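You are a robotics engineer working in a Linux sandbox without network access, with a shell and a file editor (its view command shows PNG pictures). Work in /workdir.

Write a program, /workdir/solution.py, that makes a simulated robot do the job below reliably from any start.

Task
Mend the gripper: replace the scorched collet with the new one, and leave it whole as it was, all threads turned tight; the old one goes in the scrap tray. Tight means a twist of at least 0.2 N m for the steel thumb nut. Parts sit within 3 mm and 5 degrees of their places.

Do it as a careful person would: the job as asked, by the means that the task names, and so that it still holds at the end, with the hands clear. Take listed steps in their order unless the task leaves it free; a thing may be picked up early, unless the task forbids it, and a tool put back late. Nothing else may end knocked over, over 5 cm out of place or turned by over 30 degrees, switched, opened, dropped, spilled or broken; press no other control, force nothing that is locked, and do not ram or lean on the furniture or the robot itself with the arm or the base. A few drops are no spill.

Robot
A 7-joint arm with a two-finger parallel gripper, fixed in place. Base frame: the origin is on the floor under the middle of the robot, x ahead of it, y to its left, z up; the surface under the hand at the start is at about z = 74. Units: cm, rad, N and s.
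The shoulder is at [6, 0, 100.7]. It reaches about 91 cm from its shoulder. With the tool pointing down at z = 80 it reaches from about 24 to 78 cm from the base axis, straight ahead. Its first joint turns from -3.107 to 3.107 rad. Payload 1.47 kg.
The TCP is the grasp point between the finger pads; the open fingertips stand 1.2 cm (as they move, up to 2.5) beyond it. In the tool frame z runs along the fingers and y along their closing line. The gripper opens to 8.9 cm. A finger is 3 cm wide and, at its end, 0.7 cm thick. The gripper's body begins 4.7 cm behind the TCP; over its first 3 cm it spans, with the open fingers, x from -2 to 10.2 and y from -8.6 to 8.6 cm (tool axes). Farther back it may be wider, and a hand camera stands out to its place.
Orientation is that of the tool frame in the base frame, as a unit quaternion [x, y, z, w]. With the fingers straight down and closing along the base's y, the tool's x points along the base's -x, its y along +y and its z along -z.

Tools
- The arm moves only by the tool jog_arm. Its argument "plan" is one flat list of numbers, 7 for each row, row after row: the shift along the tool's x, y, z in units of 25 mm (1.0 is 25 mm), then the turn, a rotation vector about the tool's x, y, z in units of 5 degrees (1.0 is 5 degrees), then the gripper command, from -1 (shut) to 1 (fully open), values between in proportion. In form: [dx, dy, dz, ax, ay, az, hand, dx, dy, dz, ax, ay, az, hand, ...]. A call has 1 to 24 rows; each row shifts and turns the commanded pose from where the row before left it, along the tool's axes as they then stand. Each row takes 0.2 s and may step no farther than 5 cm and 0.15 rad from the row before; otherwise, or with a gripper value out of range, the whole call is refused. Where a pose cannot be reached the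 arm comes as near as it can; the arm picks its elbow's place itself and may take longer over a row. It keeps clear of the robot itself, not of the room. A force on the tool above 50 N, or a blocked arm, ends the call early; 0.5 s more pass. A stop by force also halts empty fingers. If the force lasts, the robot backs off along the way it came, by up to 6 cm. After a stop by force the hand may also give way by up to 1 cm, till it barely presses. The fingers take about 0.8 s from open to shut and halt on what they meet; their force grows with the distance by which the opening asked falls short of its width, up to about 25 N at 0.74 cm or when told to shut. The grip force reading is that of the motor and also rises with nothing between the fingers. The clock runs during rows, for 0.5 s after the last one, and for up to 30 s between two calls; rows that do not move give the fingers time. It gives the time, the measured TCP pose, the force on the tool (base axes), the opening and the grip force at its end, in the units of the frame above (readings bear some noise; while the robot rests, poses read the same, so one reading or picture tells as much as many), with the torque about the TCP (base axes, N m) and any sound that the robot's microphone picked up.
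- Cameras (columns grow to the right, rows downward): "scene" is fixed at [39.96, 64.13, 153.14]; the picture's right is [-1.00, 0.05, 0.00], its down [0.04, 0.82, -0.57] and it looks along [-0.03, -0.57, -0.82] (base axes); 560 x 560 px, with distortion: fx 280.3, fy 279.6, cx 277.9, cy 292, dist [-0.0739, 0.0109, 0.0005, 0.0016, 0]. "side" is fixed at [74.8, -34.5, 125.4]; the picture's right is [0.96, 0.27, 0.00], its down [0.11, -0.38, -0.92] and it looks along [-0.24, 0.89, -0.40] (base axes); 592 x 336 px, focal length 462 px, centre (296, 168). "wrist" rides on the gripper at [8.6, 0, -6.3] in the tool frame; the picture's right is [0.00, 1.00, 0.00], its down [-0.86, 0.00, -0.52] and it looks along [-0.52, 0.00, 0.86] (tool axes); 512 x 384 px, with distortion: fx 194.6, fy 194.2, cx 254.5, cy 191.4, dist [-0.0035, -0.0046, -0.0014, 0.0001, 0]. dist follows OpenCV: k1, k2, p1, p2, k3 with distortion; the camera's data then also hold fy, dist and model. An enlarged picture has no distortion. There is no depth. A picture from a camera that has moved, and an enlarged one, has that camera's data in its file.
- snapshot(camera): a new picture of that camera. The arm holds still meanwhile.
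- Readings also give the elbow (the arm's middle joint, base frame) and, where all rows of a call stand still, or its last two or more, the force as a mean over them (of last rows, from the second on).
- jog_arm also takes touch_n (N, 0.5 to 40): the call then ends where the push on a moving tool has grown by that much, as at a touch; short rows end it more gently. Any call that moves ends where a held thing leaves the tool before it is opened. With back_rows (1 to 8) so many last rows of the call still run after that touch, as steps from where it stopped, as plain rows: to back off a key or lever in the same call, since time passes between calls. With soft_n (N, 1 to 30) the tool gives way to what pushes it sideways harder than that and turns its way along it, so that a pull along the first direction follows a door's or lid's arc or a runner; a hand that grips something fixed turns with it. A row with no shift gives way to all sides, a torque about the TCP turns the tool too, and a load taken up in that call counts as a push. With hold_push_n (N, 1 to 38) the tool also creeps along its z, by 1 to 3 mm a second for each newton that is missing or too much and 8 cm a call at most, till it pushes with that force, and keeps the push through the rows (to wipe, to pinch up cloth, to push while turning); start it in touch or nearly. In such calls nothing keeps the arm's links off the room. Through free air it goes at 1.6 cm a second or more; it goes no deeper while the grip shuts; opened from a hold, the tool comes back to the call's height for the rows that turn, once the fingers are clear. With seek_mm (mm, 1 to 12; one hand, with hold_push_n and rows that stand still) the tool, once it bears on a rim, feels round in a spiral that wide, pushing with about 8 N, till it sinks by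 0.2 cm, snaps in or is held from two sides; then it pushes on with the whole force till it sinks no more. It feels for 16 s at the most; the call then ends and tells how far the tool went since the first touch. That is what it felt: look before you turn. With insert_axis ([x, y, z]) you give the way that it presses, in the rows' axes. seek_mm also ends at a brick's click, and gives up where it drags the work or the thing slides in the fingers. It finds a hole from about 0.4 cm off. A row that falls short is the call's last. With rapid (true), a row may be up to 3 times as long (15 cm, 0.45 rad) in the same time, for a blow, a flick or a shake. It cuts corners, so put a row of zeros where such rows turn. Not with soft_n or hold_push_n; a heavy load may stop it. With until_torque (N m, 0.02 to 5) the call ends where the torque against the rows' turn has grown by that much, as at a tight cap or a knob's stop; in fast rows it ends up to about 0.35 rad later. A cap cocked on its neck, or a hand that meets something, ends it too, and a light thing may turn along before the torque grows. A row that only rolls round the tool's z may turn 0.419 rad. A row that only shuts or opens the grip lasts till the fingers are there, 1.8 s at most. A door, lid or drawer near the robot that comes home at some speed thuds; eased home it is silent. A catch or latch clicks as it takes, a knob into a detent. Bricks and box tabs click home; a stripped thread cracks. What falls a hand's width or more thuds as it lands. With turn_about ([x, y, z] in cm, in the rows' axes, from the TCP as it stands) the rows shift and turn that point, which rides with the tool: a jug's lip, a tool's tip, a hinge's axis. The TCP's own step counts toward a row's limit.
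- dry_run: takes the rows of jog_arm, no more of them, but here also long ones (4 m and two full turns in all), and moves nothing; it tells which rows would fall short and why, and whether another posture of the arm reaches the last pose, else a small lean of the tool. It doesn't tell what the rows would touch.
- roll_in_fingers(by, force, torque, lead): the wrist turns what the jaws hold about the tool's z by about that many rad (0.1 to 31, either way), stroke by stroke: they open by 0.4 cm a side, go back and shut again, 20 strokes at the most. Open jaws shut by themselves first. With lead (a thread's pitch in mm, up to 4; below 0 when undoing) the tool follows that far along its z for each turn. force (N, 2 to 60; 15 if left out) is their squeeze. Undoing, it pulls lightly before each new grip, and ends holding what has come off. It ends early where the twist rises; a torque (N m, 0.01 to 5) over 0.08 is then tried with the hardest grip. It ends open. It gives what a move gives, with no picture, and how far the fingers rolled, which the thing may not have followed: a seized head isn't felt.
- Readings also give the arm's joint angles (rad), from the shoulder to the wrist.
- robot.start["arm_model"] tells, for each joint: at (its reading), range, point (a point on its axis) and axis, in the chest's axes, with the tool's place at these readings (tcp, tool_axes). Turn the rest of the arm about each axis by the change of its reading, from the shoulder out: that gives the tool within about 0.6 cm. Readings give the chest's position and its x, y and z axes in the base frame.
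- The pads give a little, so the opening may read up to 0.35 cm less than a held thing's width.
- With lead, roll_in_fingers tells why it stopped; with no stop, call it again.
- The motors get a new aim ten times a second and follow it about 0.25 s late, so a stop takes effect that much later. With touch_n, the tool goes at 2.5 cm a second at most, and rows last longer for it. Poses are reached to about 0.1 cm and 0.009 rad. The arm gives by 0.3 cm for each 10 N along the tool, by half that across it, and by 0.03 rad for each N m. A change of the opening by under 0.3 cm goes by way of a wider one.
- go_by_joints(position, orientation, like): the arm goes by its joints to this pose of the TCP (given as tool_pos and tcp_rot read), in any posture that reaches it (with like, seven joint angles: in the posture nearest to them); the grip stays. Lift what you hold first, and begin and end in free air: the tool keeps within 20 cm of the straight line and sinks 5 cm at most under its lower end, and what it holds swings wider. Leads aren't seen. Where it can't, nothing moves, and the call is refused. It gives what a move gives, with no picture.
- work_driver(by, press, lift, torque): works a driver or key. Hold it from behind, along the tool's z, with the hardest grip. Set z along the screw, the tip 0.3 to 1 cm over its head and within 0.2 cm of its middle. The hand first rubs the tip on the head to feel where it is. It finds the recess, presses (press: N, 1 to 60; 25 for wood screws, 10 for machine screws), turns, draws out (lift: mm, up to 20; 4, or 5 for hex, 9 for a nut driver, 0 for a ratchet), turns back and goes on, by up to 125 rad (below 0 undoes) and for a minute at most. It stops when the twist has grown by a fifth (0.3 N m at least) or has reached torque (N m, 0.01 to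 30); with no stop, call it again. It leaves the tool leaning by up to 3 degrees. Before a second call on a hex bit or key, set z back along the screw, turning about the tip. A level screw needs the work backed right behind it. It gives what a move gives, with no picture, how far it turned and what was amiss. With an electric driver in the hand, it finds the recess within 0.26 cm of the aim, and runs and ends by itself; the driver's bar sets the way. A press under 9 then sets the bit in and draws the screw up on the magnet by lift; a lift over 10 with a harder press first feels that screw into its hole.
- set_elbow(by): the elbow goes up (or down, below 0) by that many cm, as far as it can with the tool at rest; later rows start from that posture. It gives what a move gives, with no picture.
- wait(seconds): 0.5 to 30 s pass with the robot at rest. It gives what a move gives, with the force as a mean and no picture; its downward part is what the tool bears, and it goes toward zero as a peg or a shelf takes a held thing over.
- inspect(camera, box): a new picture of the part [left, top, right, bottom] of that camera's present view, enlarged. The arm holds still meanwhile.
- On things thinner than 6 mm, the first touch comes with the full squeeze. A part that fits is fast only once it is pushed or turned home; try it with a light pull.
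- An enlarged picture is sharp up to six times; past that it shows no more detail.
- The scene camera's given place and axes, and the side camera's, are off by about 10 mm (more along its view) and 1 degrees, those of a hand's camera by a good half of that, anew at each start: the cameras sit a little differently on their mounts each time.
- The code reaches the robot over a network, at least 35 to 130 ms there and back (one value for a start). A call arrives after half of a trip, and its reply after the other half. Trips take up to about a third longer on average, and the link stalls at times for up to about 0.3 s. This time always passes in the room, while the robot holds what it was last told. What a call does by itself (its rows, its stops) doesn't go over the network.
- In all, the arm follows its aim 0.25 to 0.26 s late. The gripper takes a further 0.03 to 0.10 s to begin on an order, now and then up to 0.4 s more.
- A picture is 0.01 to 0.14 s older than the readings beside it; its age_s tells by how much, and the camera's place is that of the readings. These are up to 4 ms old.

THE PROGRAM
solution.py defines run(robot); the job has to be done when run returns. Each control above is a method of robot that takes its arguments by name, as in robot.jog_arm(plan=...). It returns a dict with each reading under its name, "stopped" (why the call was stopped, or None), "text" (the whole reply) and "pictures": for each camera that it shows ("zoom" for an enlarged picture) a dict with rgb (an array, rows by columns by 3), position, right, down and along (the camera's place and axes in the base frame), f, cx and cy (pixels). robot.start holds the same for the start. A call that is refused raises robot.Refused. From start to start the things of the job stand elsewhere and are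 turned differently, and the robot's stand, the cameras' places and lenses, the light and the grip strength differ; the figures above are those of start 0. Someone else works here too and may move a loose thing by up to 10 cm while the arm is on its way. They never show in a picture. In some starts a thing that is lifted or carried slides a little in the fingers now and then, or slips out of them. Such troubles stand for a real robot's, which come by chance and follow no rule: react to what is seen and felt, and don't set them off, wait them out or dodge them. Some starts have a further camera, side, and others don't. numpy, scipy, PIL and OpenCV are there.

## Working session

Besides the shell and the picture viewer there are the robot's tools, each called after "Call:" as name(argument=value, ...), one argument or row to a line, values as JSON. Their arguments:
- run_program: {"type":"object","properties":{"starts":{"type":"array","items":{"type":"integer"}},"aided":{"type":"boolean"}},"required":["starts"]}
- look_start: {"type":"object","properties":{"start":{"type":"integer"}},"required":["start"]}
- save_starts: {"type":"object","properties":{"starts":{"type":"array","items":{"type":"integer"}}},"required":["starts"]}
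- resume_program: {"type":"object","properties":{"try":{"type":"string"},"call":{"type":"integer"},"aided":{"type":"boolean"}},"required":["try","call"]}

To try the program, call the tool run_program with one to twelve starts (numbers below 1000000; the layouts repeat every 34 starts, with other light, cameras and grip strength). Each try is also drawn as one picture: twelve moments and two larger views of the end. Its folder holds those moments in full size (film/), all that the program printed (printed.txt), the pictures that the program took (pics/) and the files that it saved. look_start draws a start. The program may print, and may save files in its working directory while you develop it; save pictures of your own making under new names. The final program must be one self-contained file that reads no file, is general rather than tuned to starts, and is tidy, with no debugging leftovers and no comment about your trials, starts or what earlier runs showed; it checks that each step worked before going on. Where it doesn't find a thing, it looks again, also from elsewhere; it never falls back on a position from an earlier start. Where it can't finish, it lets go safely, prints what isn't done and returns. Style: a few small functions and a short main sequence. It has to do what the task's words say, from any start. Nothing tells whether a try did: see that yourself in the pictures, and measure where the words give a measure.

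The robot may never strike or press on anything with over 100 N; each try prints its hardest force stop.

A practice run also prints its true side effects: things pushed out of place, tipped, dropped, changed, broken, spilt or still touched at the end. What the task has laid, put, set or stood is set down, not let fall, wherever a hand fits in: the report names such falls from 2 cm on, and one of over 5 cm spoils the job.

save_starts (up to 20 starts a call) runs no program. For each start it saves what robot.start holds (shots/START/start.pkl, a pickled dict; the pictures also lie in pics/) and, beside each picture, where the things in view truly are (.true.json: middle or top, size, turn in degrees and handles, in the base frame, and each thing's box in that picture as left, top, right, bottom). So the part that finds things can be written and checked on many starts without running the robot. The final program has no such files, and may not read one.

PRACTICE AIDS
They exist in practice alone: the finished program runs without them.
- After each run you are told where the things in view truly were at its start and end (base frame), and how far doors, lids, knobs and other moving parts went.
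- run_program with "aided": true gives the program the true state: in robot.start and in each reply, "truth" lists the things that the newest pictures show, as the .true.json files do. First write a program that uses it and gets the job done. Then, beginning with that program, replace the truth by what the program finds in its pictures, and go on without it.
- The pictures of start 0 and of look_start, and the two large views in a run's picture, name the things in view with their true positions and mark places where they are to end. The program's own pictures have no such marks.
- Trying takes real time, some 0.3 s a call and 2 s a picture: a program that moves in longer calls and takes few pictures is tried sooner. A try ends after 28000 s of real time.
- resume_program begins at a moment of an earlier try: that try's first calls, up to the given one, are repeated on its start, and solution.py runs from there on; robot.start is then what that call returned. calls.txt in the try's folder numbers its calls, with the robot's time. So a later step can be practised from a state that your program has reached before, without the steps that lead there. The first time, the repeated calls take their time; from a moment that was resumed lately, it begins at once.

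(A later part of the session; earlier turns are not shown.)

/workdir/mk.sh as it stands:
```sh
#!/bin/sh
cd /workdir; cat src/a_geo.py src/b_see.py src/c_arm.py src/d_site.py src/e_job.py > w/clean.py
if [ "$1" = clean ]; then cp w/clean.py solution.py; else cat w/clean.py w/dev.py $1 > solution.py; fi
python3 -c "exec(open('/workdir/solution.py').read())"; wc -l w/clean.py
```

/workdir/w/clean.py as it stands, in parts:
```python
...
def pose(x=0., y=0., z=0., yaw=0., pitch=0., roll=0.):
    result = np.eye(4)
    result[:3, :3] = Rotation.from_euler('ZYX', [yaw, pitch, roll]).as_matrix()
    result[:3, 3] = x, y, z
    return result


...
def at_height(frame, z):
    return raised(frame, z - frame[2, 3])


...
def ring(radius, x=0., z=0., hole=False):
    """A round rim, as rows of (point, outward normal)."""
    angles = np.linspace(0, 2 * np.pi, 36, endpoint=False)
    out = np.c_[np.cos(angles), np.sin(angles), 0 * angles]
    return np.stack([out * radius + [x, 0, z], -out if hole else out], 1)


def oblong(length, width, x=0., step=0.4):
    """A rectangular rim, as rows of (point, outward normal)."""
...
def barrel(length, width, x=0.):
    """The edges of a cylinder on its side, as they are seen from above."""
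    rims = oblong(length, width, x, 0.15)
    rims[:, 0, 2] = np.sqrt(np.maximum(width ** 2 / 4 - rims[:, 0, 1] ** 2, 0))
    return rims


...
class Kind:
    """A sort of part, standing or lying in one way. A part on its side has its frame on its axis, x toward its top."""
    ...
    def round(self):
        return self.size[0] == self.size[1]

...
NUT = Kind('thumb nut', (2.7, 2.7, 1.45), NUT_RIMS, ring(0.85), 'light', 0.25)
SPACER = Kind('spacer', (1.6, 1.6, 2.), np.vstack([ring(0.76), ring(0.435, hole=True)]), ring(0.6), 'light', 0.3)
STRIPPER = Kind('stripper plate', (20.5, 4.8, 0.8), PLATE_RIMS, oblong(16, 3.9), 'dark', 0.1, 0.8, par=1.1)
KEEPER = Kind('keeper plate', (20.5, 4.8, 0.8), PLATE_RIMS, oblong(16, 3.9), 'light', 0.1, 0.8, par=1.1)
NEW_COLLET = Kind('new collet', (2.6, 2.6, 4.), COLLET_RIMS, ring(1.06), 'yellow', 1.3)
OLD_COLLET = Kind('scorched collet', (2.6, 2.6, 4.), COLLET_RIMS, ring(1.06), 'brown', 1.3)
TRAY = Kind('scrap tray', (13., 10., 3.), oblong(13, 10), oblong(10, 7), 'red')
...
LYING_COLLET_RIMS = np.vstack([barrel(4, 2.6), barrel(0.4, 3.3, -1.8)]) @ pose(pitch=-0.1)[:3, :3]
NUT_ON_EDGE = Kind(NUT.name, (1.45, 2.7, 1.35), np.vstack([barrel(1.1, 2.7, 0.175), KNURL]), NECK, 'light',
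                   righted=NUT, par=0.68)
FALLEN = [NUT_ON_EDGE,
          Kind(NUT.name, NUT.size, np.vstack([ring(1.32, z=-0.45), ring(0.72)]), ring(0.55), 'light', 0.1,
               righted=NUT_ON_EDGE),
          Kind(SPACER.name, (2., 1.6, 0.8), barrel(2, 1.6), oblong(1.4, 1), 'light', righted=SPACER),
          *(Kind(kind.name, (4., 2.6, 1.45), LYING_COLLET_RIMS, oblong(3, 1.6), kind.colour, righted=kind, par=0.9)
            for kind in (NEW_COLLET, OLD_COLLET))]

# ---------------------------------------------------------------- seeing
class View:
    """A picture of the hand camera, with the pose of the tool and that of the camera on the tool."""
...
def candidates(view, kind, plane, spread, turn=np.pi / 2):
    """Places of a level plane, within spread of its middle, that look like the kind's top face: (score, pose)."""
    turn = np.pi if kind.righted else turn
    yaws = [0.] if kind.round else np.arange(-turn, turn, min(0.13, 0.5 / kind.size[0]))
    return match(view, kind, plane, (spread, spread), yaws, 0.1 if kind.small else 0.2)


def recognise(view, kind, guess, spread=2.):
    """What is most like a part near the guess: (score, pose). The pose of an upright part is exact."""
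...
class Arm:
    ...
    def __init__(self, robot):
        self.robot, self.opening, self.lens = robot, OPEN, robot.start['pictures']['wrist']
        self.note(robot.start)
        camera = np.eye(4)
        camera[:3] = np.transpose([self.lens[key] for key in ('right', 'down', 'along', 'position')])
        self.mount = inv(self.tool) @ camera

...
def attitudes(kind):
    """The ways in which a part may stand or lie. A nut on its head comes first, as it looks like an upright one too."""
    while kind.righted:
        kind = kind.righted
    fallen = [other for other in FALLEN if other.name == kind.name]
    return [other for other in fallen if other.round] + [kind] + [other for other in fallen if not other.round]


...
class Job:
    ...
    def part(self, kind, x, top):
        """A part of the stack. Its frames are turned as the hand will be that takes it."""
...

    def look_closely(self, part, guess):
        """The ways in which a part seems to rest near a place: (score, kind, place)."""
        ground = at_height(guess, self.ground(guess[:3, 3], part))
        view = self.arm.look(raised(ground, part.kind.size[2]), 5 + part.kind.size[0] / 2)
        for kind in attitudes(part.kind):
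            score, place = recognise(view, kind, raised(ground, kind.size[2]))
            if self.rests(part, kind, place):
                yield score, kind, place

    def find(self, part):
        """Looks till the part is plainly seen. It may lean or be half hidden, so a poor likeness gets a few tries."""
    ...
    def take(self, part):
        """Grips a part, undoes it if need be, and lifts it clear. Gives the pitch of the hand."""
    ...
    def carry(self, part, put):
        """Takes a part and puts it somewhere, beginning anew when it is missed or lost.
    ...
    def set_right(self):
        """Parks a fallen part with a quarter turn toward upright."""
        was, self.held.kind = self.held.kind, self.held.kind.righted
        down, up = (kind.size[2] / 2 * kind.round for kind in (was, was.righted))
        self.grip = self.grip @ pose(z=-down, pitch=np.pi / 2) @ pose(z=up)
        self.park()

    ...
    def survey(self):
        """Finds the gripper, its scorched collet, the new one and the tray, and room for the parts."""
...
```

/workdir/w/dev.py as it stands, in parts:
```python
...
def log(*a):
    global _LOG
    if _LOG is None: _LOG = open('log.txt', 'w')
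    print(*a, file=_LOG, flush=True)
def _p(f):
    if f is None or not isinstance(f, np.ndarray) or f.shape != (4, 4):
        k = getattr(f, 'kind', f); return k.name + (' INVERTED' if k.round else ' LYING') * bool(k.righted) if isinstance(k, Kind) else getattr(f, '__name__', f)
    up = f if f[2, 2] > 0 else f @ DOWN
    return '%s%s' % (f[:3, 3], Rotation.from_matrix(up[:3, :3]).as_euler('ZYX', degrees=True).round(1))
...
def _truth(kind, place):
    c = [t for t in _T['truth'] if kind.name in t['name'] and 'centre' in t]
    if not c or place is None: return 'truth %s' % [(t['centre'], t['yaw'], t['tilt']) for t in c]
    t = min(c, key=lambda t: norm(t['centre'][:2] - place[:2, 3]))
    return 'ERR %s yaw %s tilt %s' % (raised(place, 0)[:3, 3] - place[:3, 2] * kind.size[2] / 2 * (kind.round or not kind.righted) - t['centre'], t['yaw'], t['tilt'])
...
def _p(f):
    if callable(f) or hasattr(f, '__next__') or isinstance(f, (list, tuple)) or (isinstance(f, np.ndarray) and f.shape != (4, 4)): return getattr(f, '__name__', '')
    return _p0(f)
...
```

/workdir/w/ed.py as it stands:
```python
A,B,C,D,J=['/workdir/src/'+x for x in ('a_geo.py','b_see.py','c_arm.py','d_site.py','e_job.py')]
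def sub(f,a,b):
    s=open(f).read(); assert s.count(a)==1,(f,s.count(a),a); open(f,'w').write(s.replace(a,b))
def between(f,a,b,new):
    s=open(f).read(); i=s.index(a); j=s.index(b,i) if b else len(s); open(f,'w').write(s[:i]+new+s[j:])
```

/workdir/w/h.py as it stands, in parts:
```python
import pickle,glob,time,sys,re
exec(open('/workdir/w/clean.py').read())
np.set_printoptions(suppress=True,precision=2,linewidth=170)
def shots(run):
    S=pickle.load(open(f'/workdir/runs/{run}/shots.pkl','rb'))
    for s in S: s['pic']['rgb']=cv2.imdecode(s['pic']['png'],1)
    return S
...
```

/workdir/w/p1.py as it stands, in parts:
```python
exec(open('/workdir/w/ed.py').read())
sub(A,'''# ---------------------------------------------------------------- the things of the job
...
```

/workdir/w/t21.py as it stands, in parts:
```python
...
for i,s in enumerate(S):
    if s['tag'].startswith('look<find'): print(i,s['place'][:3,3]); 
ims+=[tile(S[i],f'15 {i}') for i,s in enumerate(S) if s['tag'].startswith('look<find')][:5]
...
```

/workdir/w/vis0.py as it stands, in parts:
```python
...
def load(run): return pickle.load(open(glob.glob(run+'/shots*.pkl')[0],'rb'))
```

View /workdir/w/m.png

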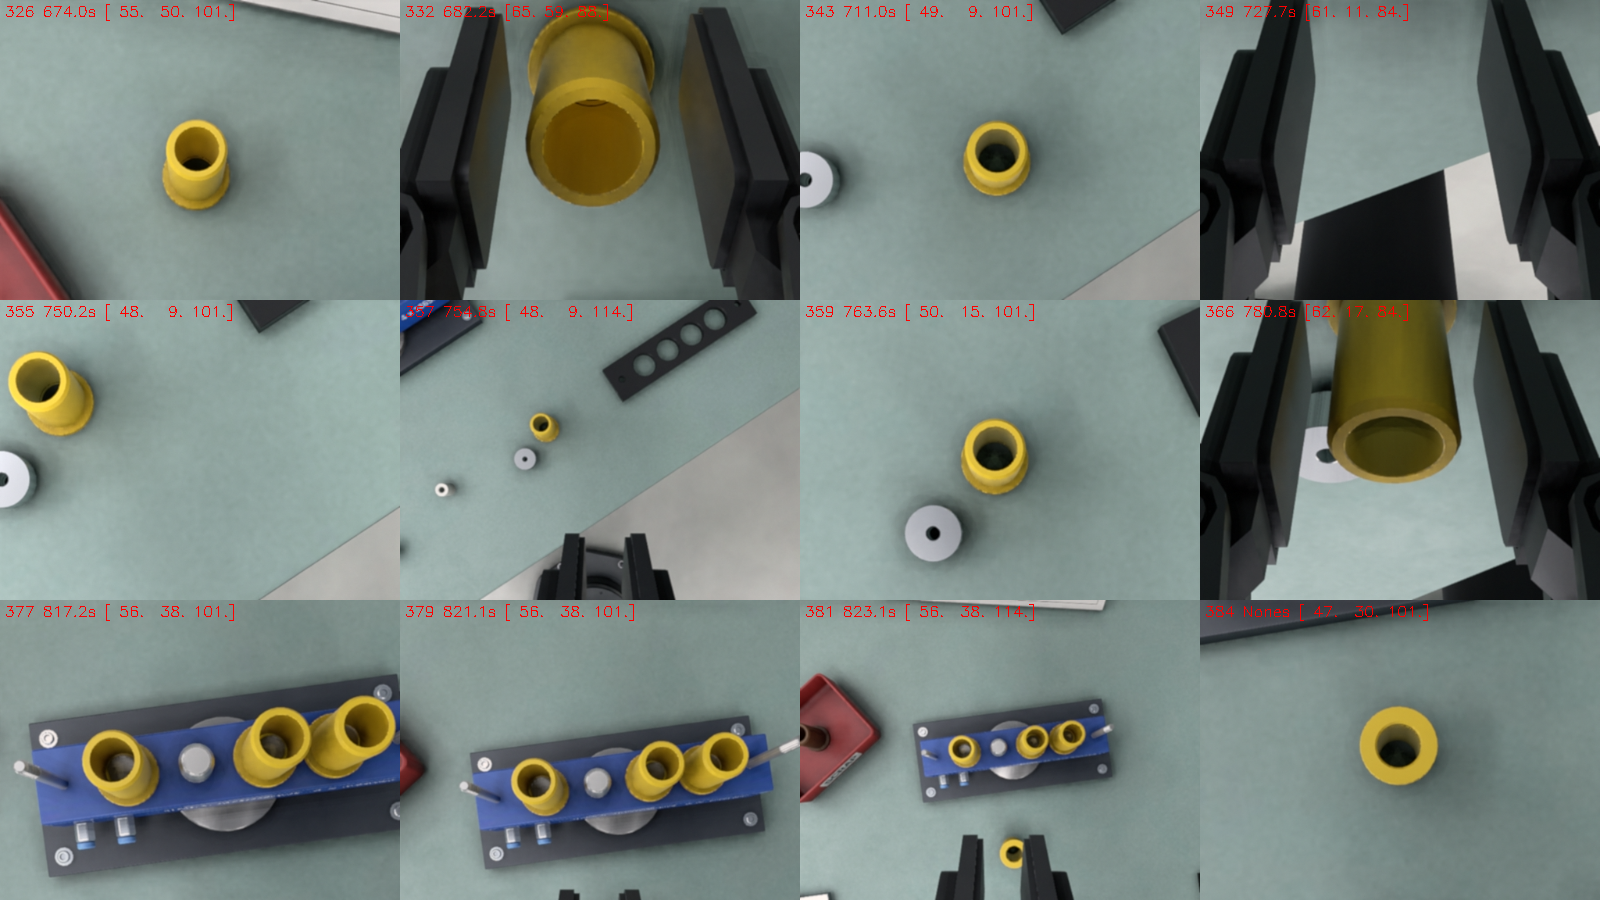

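```bash
cd /workdir; cp -r src src_044; python3 - <<'E'
exec(open('/workdir/w/ed.py').read())
sub(A,'''FALLEN = [NUT_ON_EDGE,
          Kind(NUT.name, NUT.size, np.vstack([ring(1.32, z=-0.45), ring(0.72)]), ring(0.55), 'light', 0.1,
               righted=NUT_ON_EDGE),
          Kind(SPACER.name, (2., 1.6, 0.8), barrel(2, 1.6), oblong(1.4, 1), 'light', righted=SPACER),
          *(Kind(kind.name, (4., 2.6, 1.45), LYING_COLLET_RIMS, oblong(3, 1.6), kind.colour, righted=kind, par=0.9)
            for kind in (NEW_COLLET, OLD_COLLET))]
''','''NUT_ON_HEAD = Kind(NUT.name, NUT.size, np.vstack([ring(1.32, z=-0.45), ring(0.72)]), ring(0.55), 'light', 0.1,
                   righted=NUT_ON_EDGE)
LYING_SPACER = Kind(SPACER.name, (2., 1.6, 0.8), barrel(2, 1.6), oblong(1.4, 1), 'light', righted=SPACER)
LYING_COLLETS = [Kind(kind.name, (4., 2.6, 1.45), LYING_COLLET_RIMS, oblong(3, 1.6), kind.colour, righted=kind, par=0.9)
                 for kind in (NEW_COLLET, OLD_COLLET)]
COLLETS_ON_HEAD = [Kind(kind.name, (3.3, 3.3, 4.), np.vstack([ring(1.63), ring(0.93, hole=True)]), ring(1.5),
                        kind.colour, 2., righted=kind) for kind in LYING_COLLETS]
KINDS = [NUT_ON_HEAD, NUT, NUT_ON_EDGE, SPACER, LYING_SPACER, NEW_COLLET, OLD_COLLET, *LYING_COLLETS, *COLLETS_ON_HEAD,
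         STRIPPER, KEEPER, TRAY]

''')
sub(J,'''    while kind.righted:
        kind = kind.righted
    fallen = [other for other in FALLEN if other.name == kind.name]
    return [other for other in fallen if other.round] + [kind] + [other for other in fallen if not other.round]
''','''    return [other for other in KINDS if other.name == kind.name]
''')
E
./mk.sh clean; grep -n FALLEN src/*.py w/dev.py
cat > w/t9.py <<'E'
exec(open('/workdir/w/clean.py').read())
import json,glob,pickle
from PIL import Image
def clean_view(f):
    j=json.load(open(f[:-3]+'json')); j['rgb']=np.array(Image.open(f).convert('RGB'))
    cam=np.eye(4); cam[:3]=np.transpose([j[k] for k in('right','down','along','position')])
    return View(j,cam,np.eye(4))
v=clean_view('runs/046_start486/pics/384_zoom.png')
print([round(recognise(v,k,pose(50.7,31.8,74+k.size[2]))[0],2) for k in attitudes(NEW_COLLET)])
for r in (1.5,1.55,1.6,1.65,1.7):
    print(r,[round(recognise(v,replace(COLLETS_ON_HEAD[0],rims=np.vstack([ring(r),ring(h,hole=True)])),pose(50.7,31.8,78))[0],2) for h in (.85,.9,.93,.97)])
v=clean_view('runs/046_start486/pics/381_zoom.png')
print([round(candidates(v,k,pose(50.7,31.8,74+k.size[2]),5)[0][0],2) for k in attitudes(NEW_COLLET)])
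rows=[]
for f in sorted(glob.glob('runs/031_*/shots.pkl')+glob.glob('runs/042_*/shots.pkl')+glob.glob('runs/028_*/shots.pkl')):
    for s in pickle.load(open(f,'rb')):
        if 'look_closely' not in s['tag'] and 'look<find' not in s['tag']: continue
        if not (abs(s['place'][2,3]-78)<0.12 or any('new collet' in t['name'] and norm(t['centre'][:2]-s['place'][:2,3])<1 for t in s['truth'])) or s['place'][2,3]>79: continue
        p=dict(s['pic']); p['rgb']=cv2.imdecode(p['png'],1); v=View(p,s['tool'],s['mount'])
        rows.append([recognise(v,k,at_height(s['place'],74+k.size[2]))[0] for k in attitudes(NEW_COLLET)])
rows=np.array(rows); up=rows[:,0]>rows[:,1]
print(len(rows),'upright',np.percentile(rows[up],[0,5,50,95,100],axis=0).round(2),'lying',np.percentile(rows[~up],[0,50,100],axis=0).round(2),sep='\n')
E
timeout 100 python3 w/t9.py
```

```text
1098 w/clean.py
[np.float64(0.53), np.float64(0.43), np.float64(0.97)]
1.5 [np.float64(0.78), np.float64(0.81), np.float64(0.81), np.float64(0.81)]
1.55 [np.float64(0.9), np.float64(0.93), np.float64(0.93), np.float64(0.93)]
1.6 [np.float64(0.94), np.float64(0.97), np.float64(0.97), np.float64(0.97)]
1.65 [np.float64(0.95), np.float64(0.98), np.float64(0.98), np.float64(0.98)]
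1.7 [np.float64(0.95), np.float64(0.97), np.float64(0.98), np.float64(0.98)]
[np.float64(0.7), np.float64(0.57), np.float64(0.88)]
99
upright
[[0.88 0.44 0.53]
 [0.89 0.46 0.57]
 [0.91 0.5  0.83]
 [0.94 0.56 0.87]
 [0.94 0.57 0.89]]
lying
[[0.   0.   0.  ]
 [0.37 0.77 0.34]
 [0.47 0.88 0.41]]
```

```bash
cd /workdir; sed -i 's/ring(1.63)/ring(1.68)/' src/a_geo.py; cat > w/x9.py <<'E'

# ---- a collet on its head
_job = _run
def _main(robot):
    if 'truth' not in robot.start: return _job(robot)
    job = Job(robot); job.survey(); part = job.new
    job.carry(part, job.park)
    job.find(part)
    part.kind = replace(COLLETS_ON_HEAD[0], size=(2.6, 2.6, 4.))
    if job.take(part) > 0.4: job.set_right()
    job.find(part)
    part.place = part.place @ pose(yaw=np.pi)
    part.kind = replace(part.kind, size=(4., 3.3, 1.45))
    if job.take(part) > 0.4: job.set_right()
    job.find(part); was = _p(part); t0 = _T['t']
    job.carry(part, job.park); job.find(part)
    log('WALL', was, '->', _p(part), _truth(part.kind, part.place), 'in %.0f s' % (_T['t'] - t0))
_run = _main
E
./mk.sh w/x9.py
```

```text
1098 w/clean.py
```

Call:
run_program(
  starts=[465,472,480,488],
  aided=true,
)

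```text
start 465: the program ran to its end; ended at 403 s after 194 calls; force stops 0; side effects: none; picture: runs/047_start465/film.png
truly, at the start (base frame, cm): collet middle [60.5, -14.6, 81.8], turned -90.0 degrees; new collet middle [44.1, -24.2, 76.0], turned 23.0 degrees; collet middle [60.5, -21.8, 81.8], turned -90.0 degrees; collet middle [60.5, -25.4, 81.8], turned -90.0 degrees; silver keeper plate middle [60.5, -20.0, 80.6], turned -90.0 degrees; black stripper plate middle [60.5, -20.0, 83.4], turned -90.0 degrees; white spacer middle [60.5, -11.2, 82.0], turned -90.0 degrees; white spacer middle [60.5, -28.8, 82.0], turned -90.0 degrees; steel thumb nut middle [60.5, -11.2, 84.5], turned -90.0 degrees; steel thumb nut middle [60.5, -28.8, 84.5], turned -90.0 degrees; scorched collet middle [60.5, -18.2, 81.8], turned -90.0 degrees; scrap top [60.3, 3.7, 74.4], turned -83.0 degrees; scrap tray middle [60.3, 3.7, 75.5], turned -83.0 degrees
truly, at the end (base frame, cm): collet middle [60.5, -14.6, 81.8], turned -90.0 degrees; new collet middle [34.1, -23.0, 76.0], turned 74.0 degrees; collet middle [60.5, -21.8, 81.8], turned -90.0 degrees; collet middle [60.5, -25.4, 81.8], turned -90.0 degrees; silver keeper plate middle [60.5, -20.0, 80.6], turned -90.0 degrees; black stripper plate middle [60.5, -20.0, 83.4], turned -90.0 degrees; white spacer middle [60.5, -11.2, 82.0], turned -90.0 degrees; white spacer middle [60.5, -28.8, 82.0], turned -90.0 degrees; steel thumb nut middle [60.5, -11.2, 84.5], turned -90.0 degrees; steel thumb nut middle [60.5, -28.8, 84.5], turned -90.0 degrees; scorched collet middle [60.5, -18.2, 81.8], turned -90.0 degrees; scrap top [60.3, 3.7, 74.4], turned -83.0 degrees; scrap tray middle [60.3,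 3.7, 75.5], turned -83.0 degrees

start 472: the program ran to its end; ended at 356 s after 173 calls; force stops 0; side effects: none; picture: runs/047_start472/film.png
truly, at the start (base frame, cm): collet middle [53.1, 46.6, 81.8], turned -45.0 degrees; new collet middle [35.6, 41.2, 76.0], turned -51.0 degrees; collet middle [58.2, 41.5, 81.8], turned -45.0 degrees; collet middle [60.7, 39.0, 81.8], turned -45.0 degrees; silver keeper plate middle [56.9, 42.8, 80.6], turned -45.0 degrees; black stripper plate middle [56.9, 42.8, 83.4], turned -45.0 degrees; white spacer middle [63.1, 36.6, 82.0], turned -45.0 degrees; steel thumb nut middle [50.7, 49.0, 84.5], turned -45.0 degrees; steel thumb nut middle [63.1, 36.6, 84.5], turned -45.0 degrees; scorched collet middle [55.6, 44.1, 81.8], turned -45.0 degrees; scrap top [34.6, 62.4, 74.4], turned -42.0 degrees
truly, at the end (base frame, cm): collet middle [53.1, 46.6, 81.8], turned -45.0 degrees; new collet middle [51.8, 9.9, 76.0], turned -94.0 degrees; collet middle [58.2, 41.5, 81.8], turned -45.0 degrees; collet middle [60.7, 39.0, 81.8], turned -45.0 degrees; silver keeper plate middle [56.9, 42.8, 80.6], turned -45.0 degrees; black stripper plate middle [56.9, 42.8, 83.4], turned -45.0 degrees; white spacer middle [63.1, 36.6, 82.0], turned -45.0 degrees; steel thumb nut middle [50.7, 49.0, 84.5], turned -45.0 degrees; steel thumb nut middle [63.1, 36.6, 84.5], turned -45.0 degrees; scorched collet middle [55.6, 44.1, 81.8], turned -45.0 degrees; scrap top [34.6, 62.4, 74.4], turned -42.0 degrees

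start 480: the program ran to its end; ended at 344 s after 164 calls; force stops 0; side effects: none; picture: runs/047_start480/film.png
truly, at the start (base frame, cm): collet middle [56.6, 36.0, 81.8], turned -45.0 degrees; new collet middle [63.6, 14.9, 76.0], turned 13.0 degrees; collet middle [61.7, 30.9, 81.8], turned -45.0 degrees; collet middle [64.3, 28.4, 81.8], turned -45.0 degrees; silver keeper plate middle [60.5, 32.2, 80.6], turned -45.0 degrees; black stripper plate middle [60.5, 32.2, 83.4], turned -45.0 degrees; white spacer middle [66.7, 26.0, 82.0], turned -45.0 degrees; steel thumb nut middle [54.2, 38.4, 84.5], turned -45.0 degrees; steel thumb nut middle [66.7, 26.0, 84.5], turned -45.0 degrees; scorched collet middle [59.2, 33.4, 81.8], turned -45.0 degrees; scrap top [38.6, 46.0, 74.4], turned -72.0 degrees; scrap tray middle [38.6, 46.0, 75.5], turned -72.0 degrees
truly, at the end (base frame, cm): collet middle [56.6, 36.0, 81.8], turned -45.0 degrees; new collet middle [67.7, 7.3, 76.0], turned -8.0 degrees; collet middle [61.7, 30.9, 81.8], turned -45.0 degrees; collet middle [64.3, 28.4, 81.8], turned -45.0 degrees; silver keeper plate middle [60.5, 32.2, 80.6], turned -45.0 degrees; black stripper plate middle [60.5, 32.2, 83.4], turned -45.0 degrees; white spacer middle [66.7, 26.0, 82.0], turned -45.0 degrees; steel thumb nut middle [54.2, 38.4, 84.5], turned -45.0 degrees; steel thumb nut middle [66.7, 26.0, 84.5], turned -45.0 degrees; scorched collet middle [59.2, 33.4, 81.8], turned -45.0 degrees; scrap top [38.6, 46.0, 74.4], turned -72.0 degrees

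start 488: the program crashed; ended at 249 s after 108 calls; force stops 0; side effects: cg collet2 is still touched; cg stripper is still touched; picture: runs/047_start488/film.png
truly, at the start (base frame, cm): collet middle [60.5, -9.6, 81.8], turned -90.0 degrees; new collet middle [43.2, -14.1, 76.0], turned 162.0 degrees; collet middle [60.5, -16.8, 81.8], turned -90.0 degrees; collet middle [60.5, -20.4, 81.8], turned -90.0 degrees; silver keeper plate middle [60.5, -15.0, 80.6], turned -90.0 degrees; black stripper plate middle [60.5, -15.0, 83.4], turned -90.0 degrees; white spacer middle [60.5, -23.8, 82.0], turned -90.0 degrees; steel thumb nut middle [60.5, -6.2, 84.5], turned -90.0 degrees; steel thumb nut middle [60.5, -23.8, 84.5], turned -90.0 degrees; scorched collet middle [60.5, -13.2, 81.8], turned -90.0 degrees; scrap top [52.4, 12.0, 74.4], turned -52.0 degrees; scrap tray middle [52.4, 12.0, 75.5], turned -52.0 degrees
truly, at the end (base frame, cm): collet middle [60.5, -9.6, 81.8], turned -90.0 degrees; new collet middle [71.8, 5.7, 76.3], turned 48.0 degrees; collet middle [60.5, -16.8, 81.8], turned -90.0 degrees; collet middle [60.5, -20.4, 81.8], turned -90.0 degrees; silver keeper plate middle [60.5, -15.0, 80.6], turned -90.0 degrees; black stripper plate middle [60.6, -15.0, 83.3], turned -90.0 degrees; white spacer middle [60.5, -23.8, 81.9], turned -90.0 degrees; steel thumb nut middle [60.5, -6.2, 84.5], turned -89.0 degrees; steel thumb nut middle [60.5, -23.8, 84.5], turned -90.0 degrees; scorched collet middle [60.5, -13.2, 81.8], turned -90.0 degrees; scrap top [52.4, 12.0, 74.4], turned -52.0 degrees; scrap tray middle [52.4, 12.0, 75.5], turned -52.0 degrees; leaflet middle [87.6, -13.0, 87.3], turned -104.0 degrees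; parts bin middle [92.5, 37.0, 80.2], turned -90.0 degrees
Traceback (most recent call last):
  File "solution.py", line 1180, in run
    try: _run(robot)
         ~~~~^^^^^^^
  File "solution.py", line 1197, in _main
    if job.take(part) > 0.4: job.set_right()
                             ~~~~~~~~~~~~~^^
  File "solution.py", line 1146, in g
    try: r = f(*a, **k)
             ~^^^^^^^^^
  File "solution.py", line 936, in set_right
    self.park()
    ~~~~~~~~~^^
  File "solution.py", line 926, in park
    if self.set_down(self.roomiest(all_round(spot)) if part.kind.small else spot):
       ~~~~~~~~~~~~~^^^^^^^^^^^^^^^^^^^^^^^^^^^^^^^^^^^^^^^^^^^^^^^^^^^^^^^^^^^^^
  File "solution.py", line 1146, in g
    try: r = f(*a, **k)
             ~^^^^^^^^^
  File "solution.py", line 916, in set_down
    if self.arm.feel(depth - 1.5, 0.12) or self.arm.z > depth + 1.3:
       ~~~~~~~~~~~~~^^^^^^^^^^^^^^^^^^^
  File "solution.py", line 1146, in g
    try: r = f(*a, **k)
             ~^^^^^^^^^
  File "solution.py", line 483, in feel
    if self.move(at_height(self.aim, z), step, touch_n=6):
       ~~~~~~~~~^^^^^^^^^^^^^^^^^^^^^^^^^^^^^^^^^^^^^^^^^
  File "solution.py", line 450, in move
    return self.follow(self.path(goal, step) + [goal] * rest, **stops)
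           ~~~~~~~~~~~^^^^^^^^^^^^^^^^^^^^^^^^^^^^^^^^^^^^^^^^^^^^^^^^
  File "solution.py", line 438, in follow
    raise Missed("the arm doesn't get there")
<run_path>.Missed: the arm doesn't get there
```

```bash
cd /workdir; ./mk.sh clean; grep -E '^WALL |RAISED|recognise new| TAKE|Error' runs/047_*/log.txt | sed -e 's/runs.047_start//' -e 's/log.txt://' -e 's/\[[^]]*\]\[[^]]*\]//g' | cut -c1-150
```

```text
1098 w/clean.py
465/  recognise new collet  -> 0.93  ERR [-0.03  0.06  0.02] yaw 23.0 tilt 0 (0.0s)
465/  recognise new collet  -> 0.93  ERR [-0.03  0.06  0.02] yaw 23.0 tilt 0 (0.0s)
465/ TAKE 137.6 new collet
465/  recognise new collet  0.5 -> 0.88  ERR [-0.03  0.02  0.  ] yaw 23.0 tilt 0 (0.0s)
465/  recognise new collet  -> 0.90  ERR [ 0.02 -0.04  0.02] yaw 16.0 tilt 0 (0.0s)
465/ TAKE 171.5 new collet INVERTED
465/  recognise new collet  -> 0.38  truth [([35.3, -22.5, 75.5], 3.0, 96)] (0.0s)
465/  recognise new collet LYING  -> 0.82  ERR [-0.09 -0.13 -0.02] yaw 3.0 tilt 96 (0.2s)
465/ TAKE 211.9 new collet LYING
465/  recognise new collet  -> 0.56  ERR [-0.28 -0.07  0.03] yaw -15.0 tilt 180 (0.0s)
465/  recognise new collet LYING  -> 0.41  truth [([34.1, -23.2, 76.0], -15.0, 180)] (0.2s)
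465/  recognise new collet INVERTED  -> 0.98  ERR [-0.05 -0.05  0.03] yaw -15.0 tilt 180 (0.0s)
465/  recognise new collet  -> 0.61  ERR [-0.01 -0.21  0.03] yaw -15.0 tilt 180 (0.0s)
465/  recognise new collet LYING  -> 0.41  truth [([34.1, -23.2, 76.0], -15.0, 180)] (0.2s)
465/  recognise new collet INVERTED  -> 0.97  ERR [-0.05 -0.05  0.03] yaw -15.0 tilt 180 (0.0s)
465/ TAKE 254.0 new collet INVERTED
465/ TAKE RAISED Missed('the fingers are empty')
465/  recognise new collet  -> 0.00  truth [([41.5, -21.8, 76.0], -15.0, 180)] (0.0s)
465/  recognise new collet LYING  -> 0.00  truth [([41.5, -21.8, 76.0], -15.0, 180)] (0.2s)
465/  recognise new collet INVERTED  -> 0.00  truth [([41.5, -21.8, 76.0], -15.0, 180)] (0.0s)
465/  recognise new collet  -> 0.51  ERR [ 0.03 -0.01  0.02] yaw -15.0 tilt 180 (0.0s)
465/  recognise new collet LYING  -> 0.45  truth [([41.5, -21.8, 76.0], -15.0, 180)] (0.2s)
465/  recognise new collet INVERTED  -> 0.98  ERR [-0.02  0.03  0.03] yaw -15.0 tilt 180 (0.0s)
465/ TAKE 285.6 new collet INVERTED
465/  recognise new collet  -> 0.37  truth [([33.9, -22.8, 75.5], -21.0, 96)] (0.0s)
465/  recognise new collet LYING  -> 0.87  ERR [-0.13  0.18 -0.02] yaw -21.0 tilt 96 (0.2s)
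465/ TAKE 330.9 new collet LYING
465/  recognise new collet  -> 0.88  ERR [-0.03  0.02  0.02] yaw 74.0 tilt 0 (0.0s)
465/ TAKE 372.6 new collet
465/  recognise new collet  0.5 -> 0.91  ERR [-0.03 -0.01 -0.01] yaw 74.0 tilt 0 (0.0s)
465/  recognise new collet  -> 0.89  ERR [-0.04 -0.03  0.02] yaw 74.0 tilt 0 (0.0s)
465/WALL new collet INVERTED -> new collet ERR [-0.04 -0.03  0.02] yaw 74.0 tilt 0 in 151 s
472/  recognise new collet  -> 0.91  ERR [ 0.05 -0.03 -0.  ] yaw -51.0 tilt 0 (0.0s)
472/  recognise new collet  -> 0.91  ERR [ 0.05 -0.03 -0.  ] yaw -51.0 tilt 0 (0.0s)
472/ TAKE 120.5 new collet
472/  recognise new collet  0.5 -> 0.89  ERR [ 0.03  0.02 -0.02] yaw -51.0 tilt 0 (0.0s)
472/  recognise new collet  -> 0.93  ERR [-0.02 -0.02 -0.  ] yaw -93.0 tilt 0 (0.0s)
472/ TAKE 159.9 new collet INVERTED
472/  recognise new collet  -> 0.42  truth [([51.0, 10.0, 75.5], -99.0, 96)] (0.0s)
472/  recognise new collet LYING  -> 0.90  ERR [ 0.14 -0.04 -0.05] yaw -99.0 tilt 96 (0.2s)
472/ TAKE 198.7 new collet LYING
472/  recognise new collet  -> 0.60  truth [] (0.0s)
472/  recognise new collet LYING  -> 0.51  truth [] (0.2s)
472/  recognise new collet INVERTED  -> 0.97  truth [] (0.0s)
472/  recognise new collet  -> 0.51  truth [] (0.0s)
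472/  recognise new collet LYING  -> 0.48  truth [] (0.3s)
472/  recognise new collet INVERTED  -> 0.97  truth [] (0.0s)
472/ TAKE 244.0 new collet INVERTED
472/  recognise new collet  -> 0.42  truth [([51.4, 9.9, 75.5], -102.0, 96)] (0.0s)
472/  recognise new collet LYING  -> 0.81  ERR [-0.08 -0.01 -0.05] yaw -102.0 tilt 96 (0.2s)
472/ TAKE 285.9 new collet LYING
472/  recognise new collet  -> 0.90  ERR [ 0.03 -0.01 -0.  ] yaw -94.0 tilt 0 (0.0s)
472/ TAKE 326.2 new collet
472/  recognise new collet  0.5 -> 0.90  ERR [ 0.02  0.03 -0.02] yaw -94.0 tilt 0 (0.0s)
472/  recognise new collet  -> 0.93  ERR [ 0.01 -0.02 -0.  ] yaw -94.0 tilt 0 (0.0s)
472/WALL new collet INVERTED -> new collet ERR [ 0.01 -0.02 -0.  ] yaw -94.0 tilt 0 in 114 s
480/  recognise new collet  -> 0.93  ERR [ 0.04 -0.06 -0.01] yaw 13.0 tilt 0 (0.0s)
480/  recognise new collet  -> 0.91  ERR [ 0.01 -0.05 -0.01] yaw 13.0 tilt 0 (0.0s)
480/ TAKE 118.1 new collet
480/  recognise new collet  0.5 -> 0.90  ERR [-0.03 -0.07 -0.03] yaw 13.0 tilt 0 (0.0s)
480/  recognise new collet  -> 0.93  ERR [ 0.02 -0.03 -0.01] yaw 5.0 tilt 0 (0.0s)
480/ TAKE 151.1 new collet INVERTED
480/  recognise new collet  -> 0.37  truth [([67.6, 7.2, 75.5], 165.0, 96)] (0.0s)
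480/  recognise new collet LYING  -> 0.86  ERR [-0.01  0.04 -0.06] yaw 165.0 tilt 96 (0.2s)
480/ TAKE 194.6 new collet LYING
480/  recognise new collet  -> 0.57  ERR [-0.78 -0.2  -0.01] yaw 142.0 tilt 180 (0.0s)
480/  recognise new collet LYING  -> 0.48  truth [([67.7, 7.6, 76.0], 142.0, 180)] (0.2s)
480/  recognise new collet INVERTED  -> 0.97  ERR [-0.03 -0.03 -0.01] yaw 142.0 tilt 180 (0.0s)
480/  recognise new collet  -> 0.53  ERR [-0.   -0.04 -0.01] yaw 142.0 tilt 180 (0.0s)
480/  recognise new collet LYING  -> 0.47  truth [([67.7, 7.6, 76.0], 142.0, 180)] (0.2s)
480/  recognise new collet INVERTED  -> 0.97  ERR [-0.03 -0.03 -0.01] yaw 142.0 tilt 180 (0.0s)
480/ TAKE 231.3 new collet INVERTED
480/  recognise new collet  -> 0.39  truth [([67.3, 7.2, 75.5], -41.0, 96)] (0.0s)
480/  recognise new collet LYING  -> 0.78  ERR [ 0.06 -0.12 -0.06] yaw -41.0 tilt 96 (0.2s)
480/ TAKE 270.6 new collet LYING
480/  recognise new collet  -> 0.92  ERR [ 0.04 -0.03 -0.01] yaw -8.0 tilt 0 (0.0s)
480/ TAKE 312.7 new collet
480/  recognise new collet  0.5 -> 0.95  ERR [-0.06 -0.04 -0.04] yaw -8.0 tilt 0 (0.0s)
480/  recognise new collet  -> 0.92  ERR [-0.06  0.01 -0.01] yaw -8.0 tilt 0 (0.0s)
480/WALL new collet INVERTED -> new collet ERR [-0.06  0.01 -0.01] yaw -8.0 tilt 0 in 114 s
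488/  recognise new collet  -> 0.91  ERR [-0.   -0.05 -0.  ] yaw 162.0 tilt 0 (0.0s)
488/  recognise new collet  -> 0.91  ERR [ 0.01 -0.   -0.  ] yaw 162.0 tilt 0 (0.0s)
488/ TAKE 117.8 new collet
488/  recognise new collet  0.5 -> 0.84  ERR [ 0.   -0.01 -0.03] yaw 162.0 tilt 0 (0.0s)
488/  recognise new collet  -> 0.91  ERR [-0.02 -0.03 -0.  ] yaw -171.0 tilt 0 (0.0s)
488/ TAKE 158.5 new collet INVERTED
488/  recognise new collet  -> 0.35  truth [([67.2, 7.3, 75.5], -171.0, 96)] (0.0s)
488/  recognise new collet LYING  -> 0.77  ERR [ 0.09 -0.09 -0.05] yaw -171.0 tilt 96 (0.2s)
488/ TAKE 197.2 new collet LYING
488/   FEEL RAISED Missed("the arm doesn't get there")
488/ SET_DOWN RAISED Missed("the arm doesn't get there")
488/ SET_RIGHT RAISED Missed("the arm doesn't get there")
```

```bash
cd /workdir && ./mk.sh clean && wc -l solution.py && python3 -c "import ast;ast.parse(open('solution.py').read())" && diff w/clean_044.py solution.py
```

```text
1098 w/clean.py
1098 solution.py
165,170c165,174
< FALLEN = [NUT_ON_EDGE,
<           Kind(NUT.name, NUT.size, np.vstack([ring(1.32, z=-0.45), ring(0.72)]), ring(0.55), 'light', 0.1,
<                righted=NUT_ON_EDGE),
<           Kind(SPACER.name, (2., 1.6, 0.8), barrel(2, 1.6), oblong(1.4, 1), 'light', righted=SPACER),
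<           *(Kind(kind.name, (4., 2.6, 1.45), LYING_COLLET_RIMS, oblong(3, 1.6), kind.colour, righted=kind, par=0.9)
<             for kind in (NEW_COLLET, OLD_COLLET))]
---
> NUT_ON_HEAD = Kind(NUT.name, NUT.size, np.vstack([ring(1.32, z=-0.45), ring(0.72)]), ring(0.55), 'light', 0.1,
>                    righted=NUT_ON_EDGE)
> LYING_SPACER = Kind(SPACER.name, (2., 1.6, 0.8), barrel(2, 1.6), oblong(1.4, 1), 'light', righted=SPACER)
> LYING_COLLETS = [Kind(kind.name, (4., 2.6, 1.45), LYING_COLLET_RIMS, oblong(3, 1.6), kind.colour, righted=kind, par=0.9)
>                  for kind in (NEW_COLLET, OLD_COLLET)]
> COLLETS_ON_HEAD = [Kind(kind.name, (3.3, 3.3, 4.), np.vstack([ring(1.68), ring(0.93, hole=True)]), ring(1.5),
>                         kind.colour, 2., righted=kind) for kind in LYING_COLLETS]
> KINDS = [NUT_ON_HEAD, NUT, NUT_ON_EDGE, SPACER, LYING_SPACER, NEW_COLLET, OLD_COLLET, *LYING_COLLETS, *COLLETS_ON_HEAD,
>          STRIPPER, KEEPER, TRAY]
> 
642,645c646
<     while kind.righted:
<         kind = kind.righted
<     fallen = [other for other in FALLEN if other.name == kind.name]
<     return [other for other in fallen if other.round] + [kind] + [other for other in fallen if not other.round]
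---
>     return [other for other in KINDS if other.name == kind.name]
```

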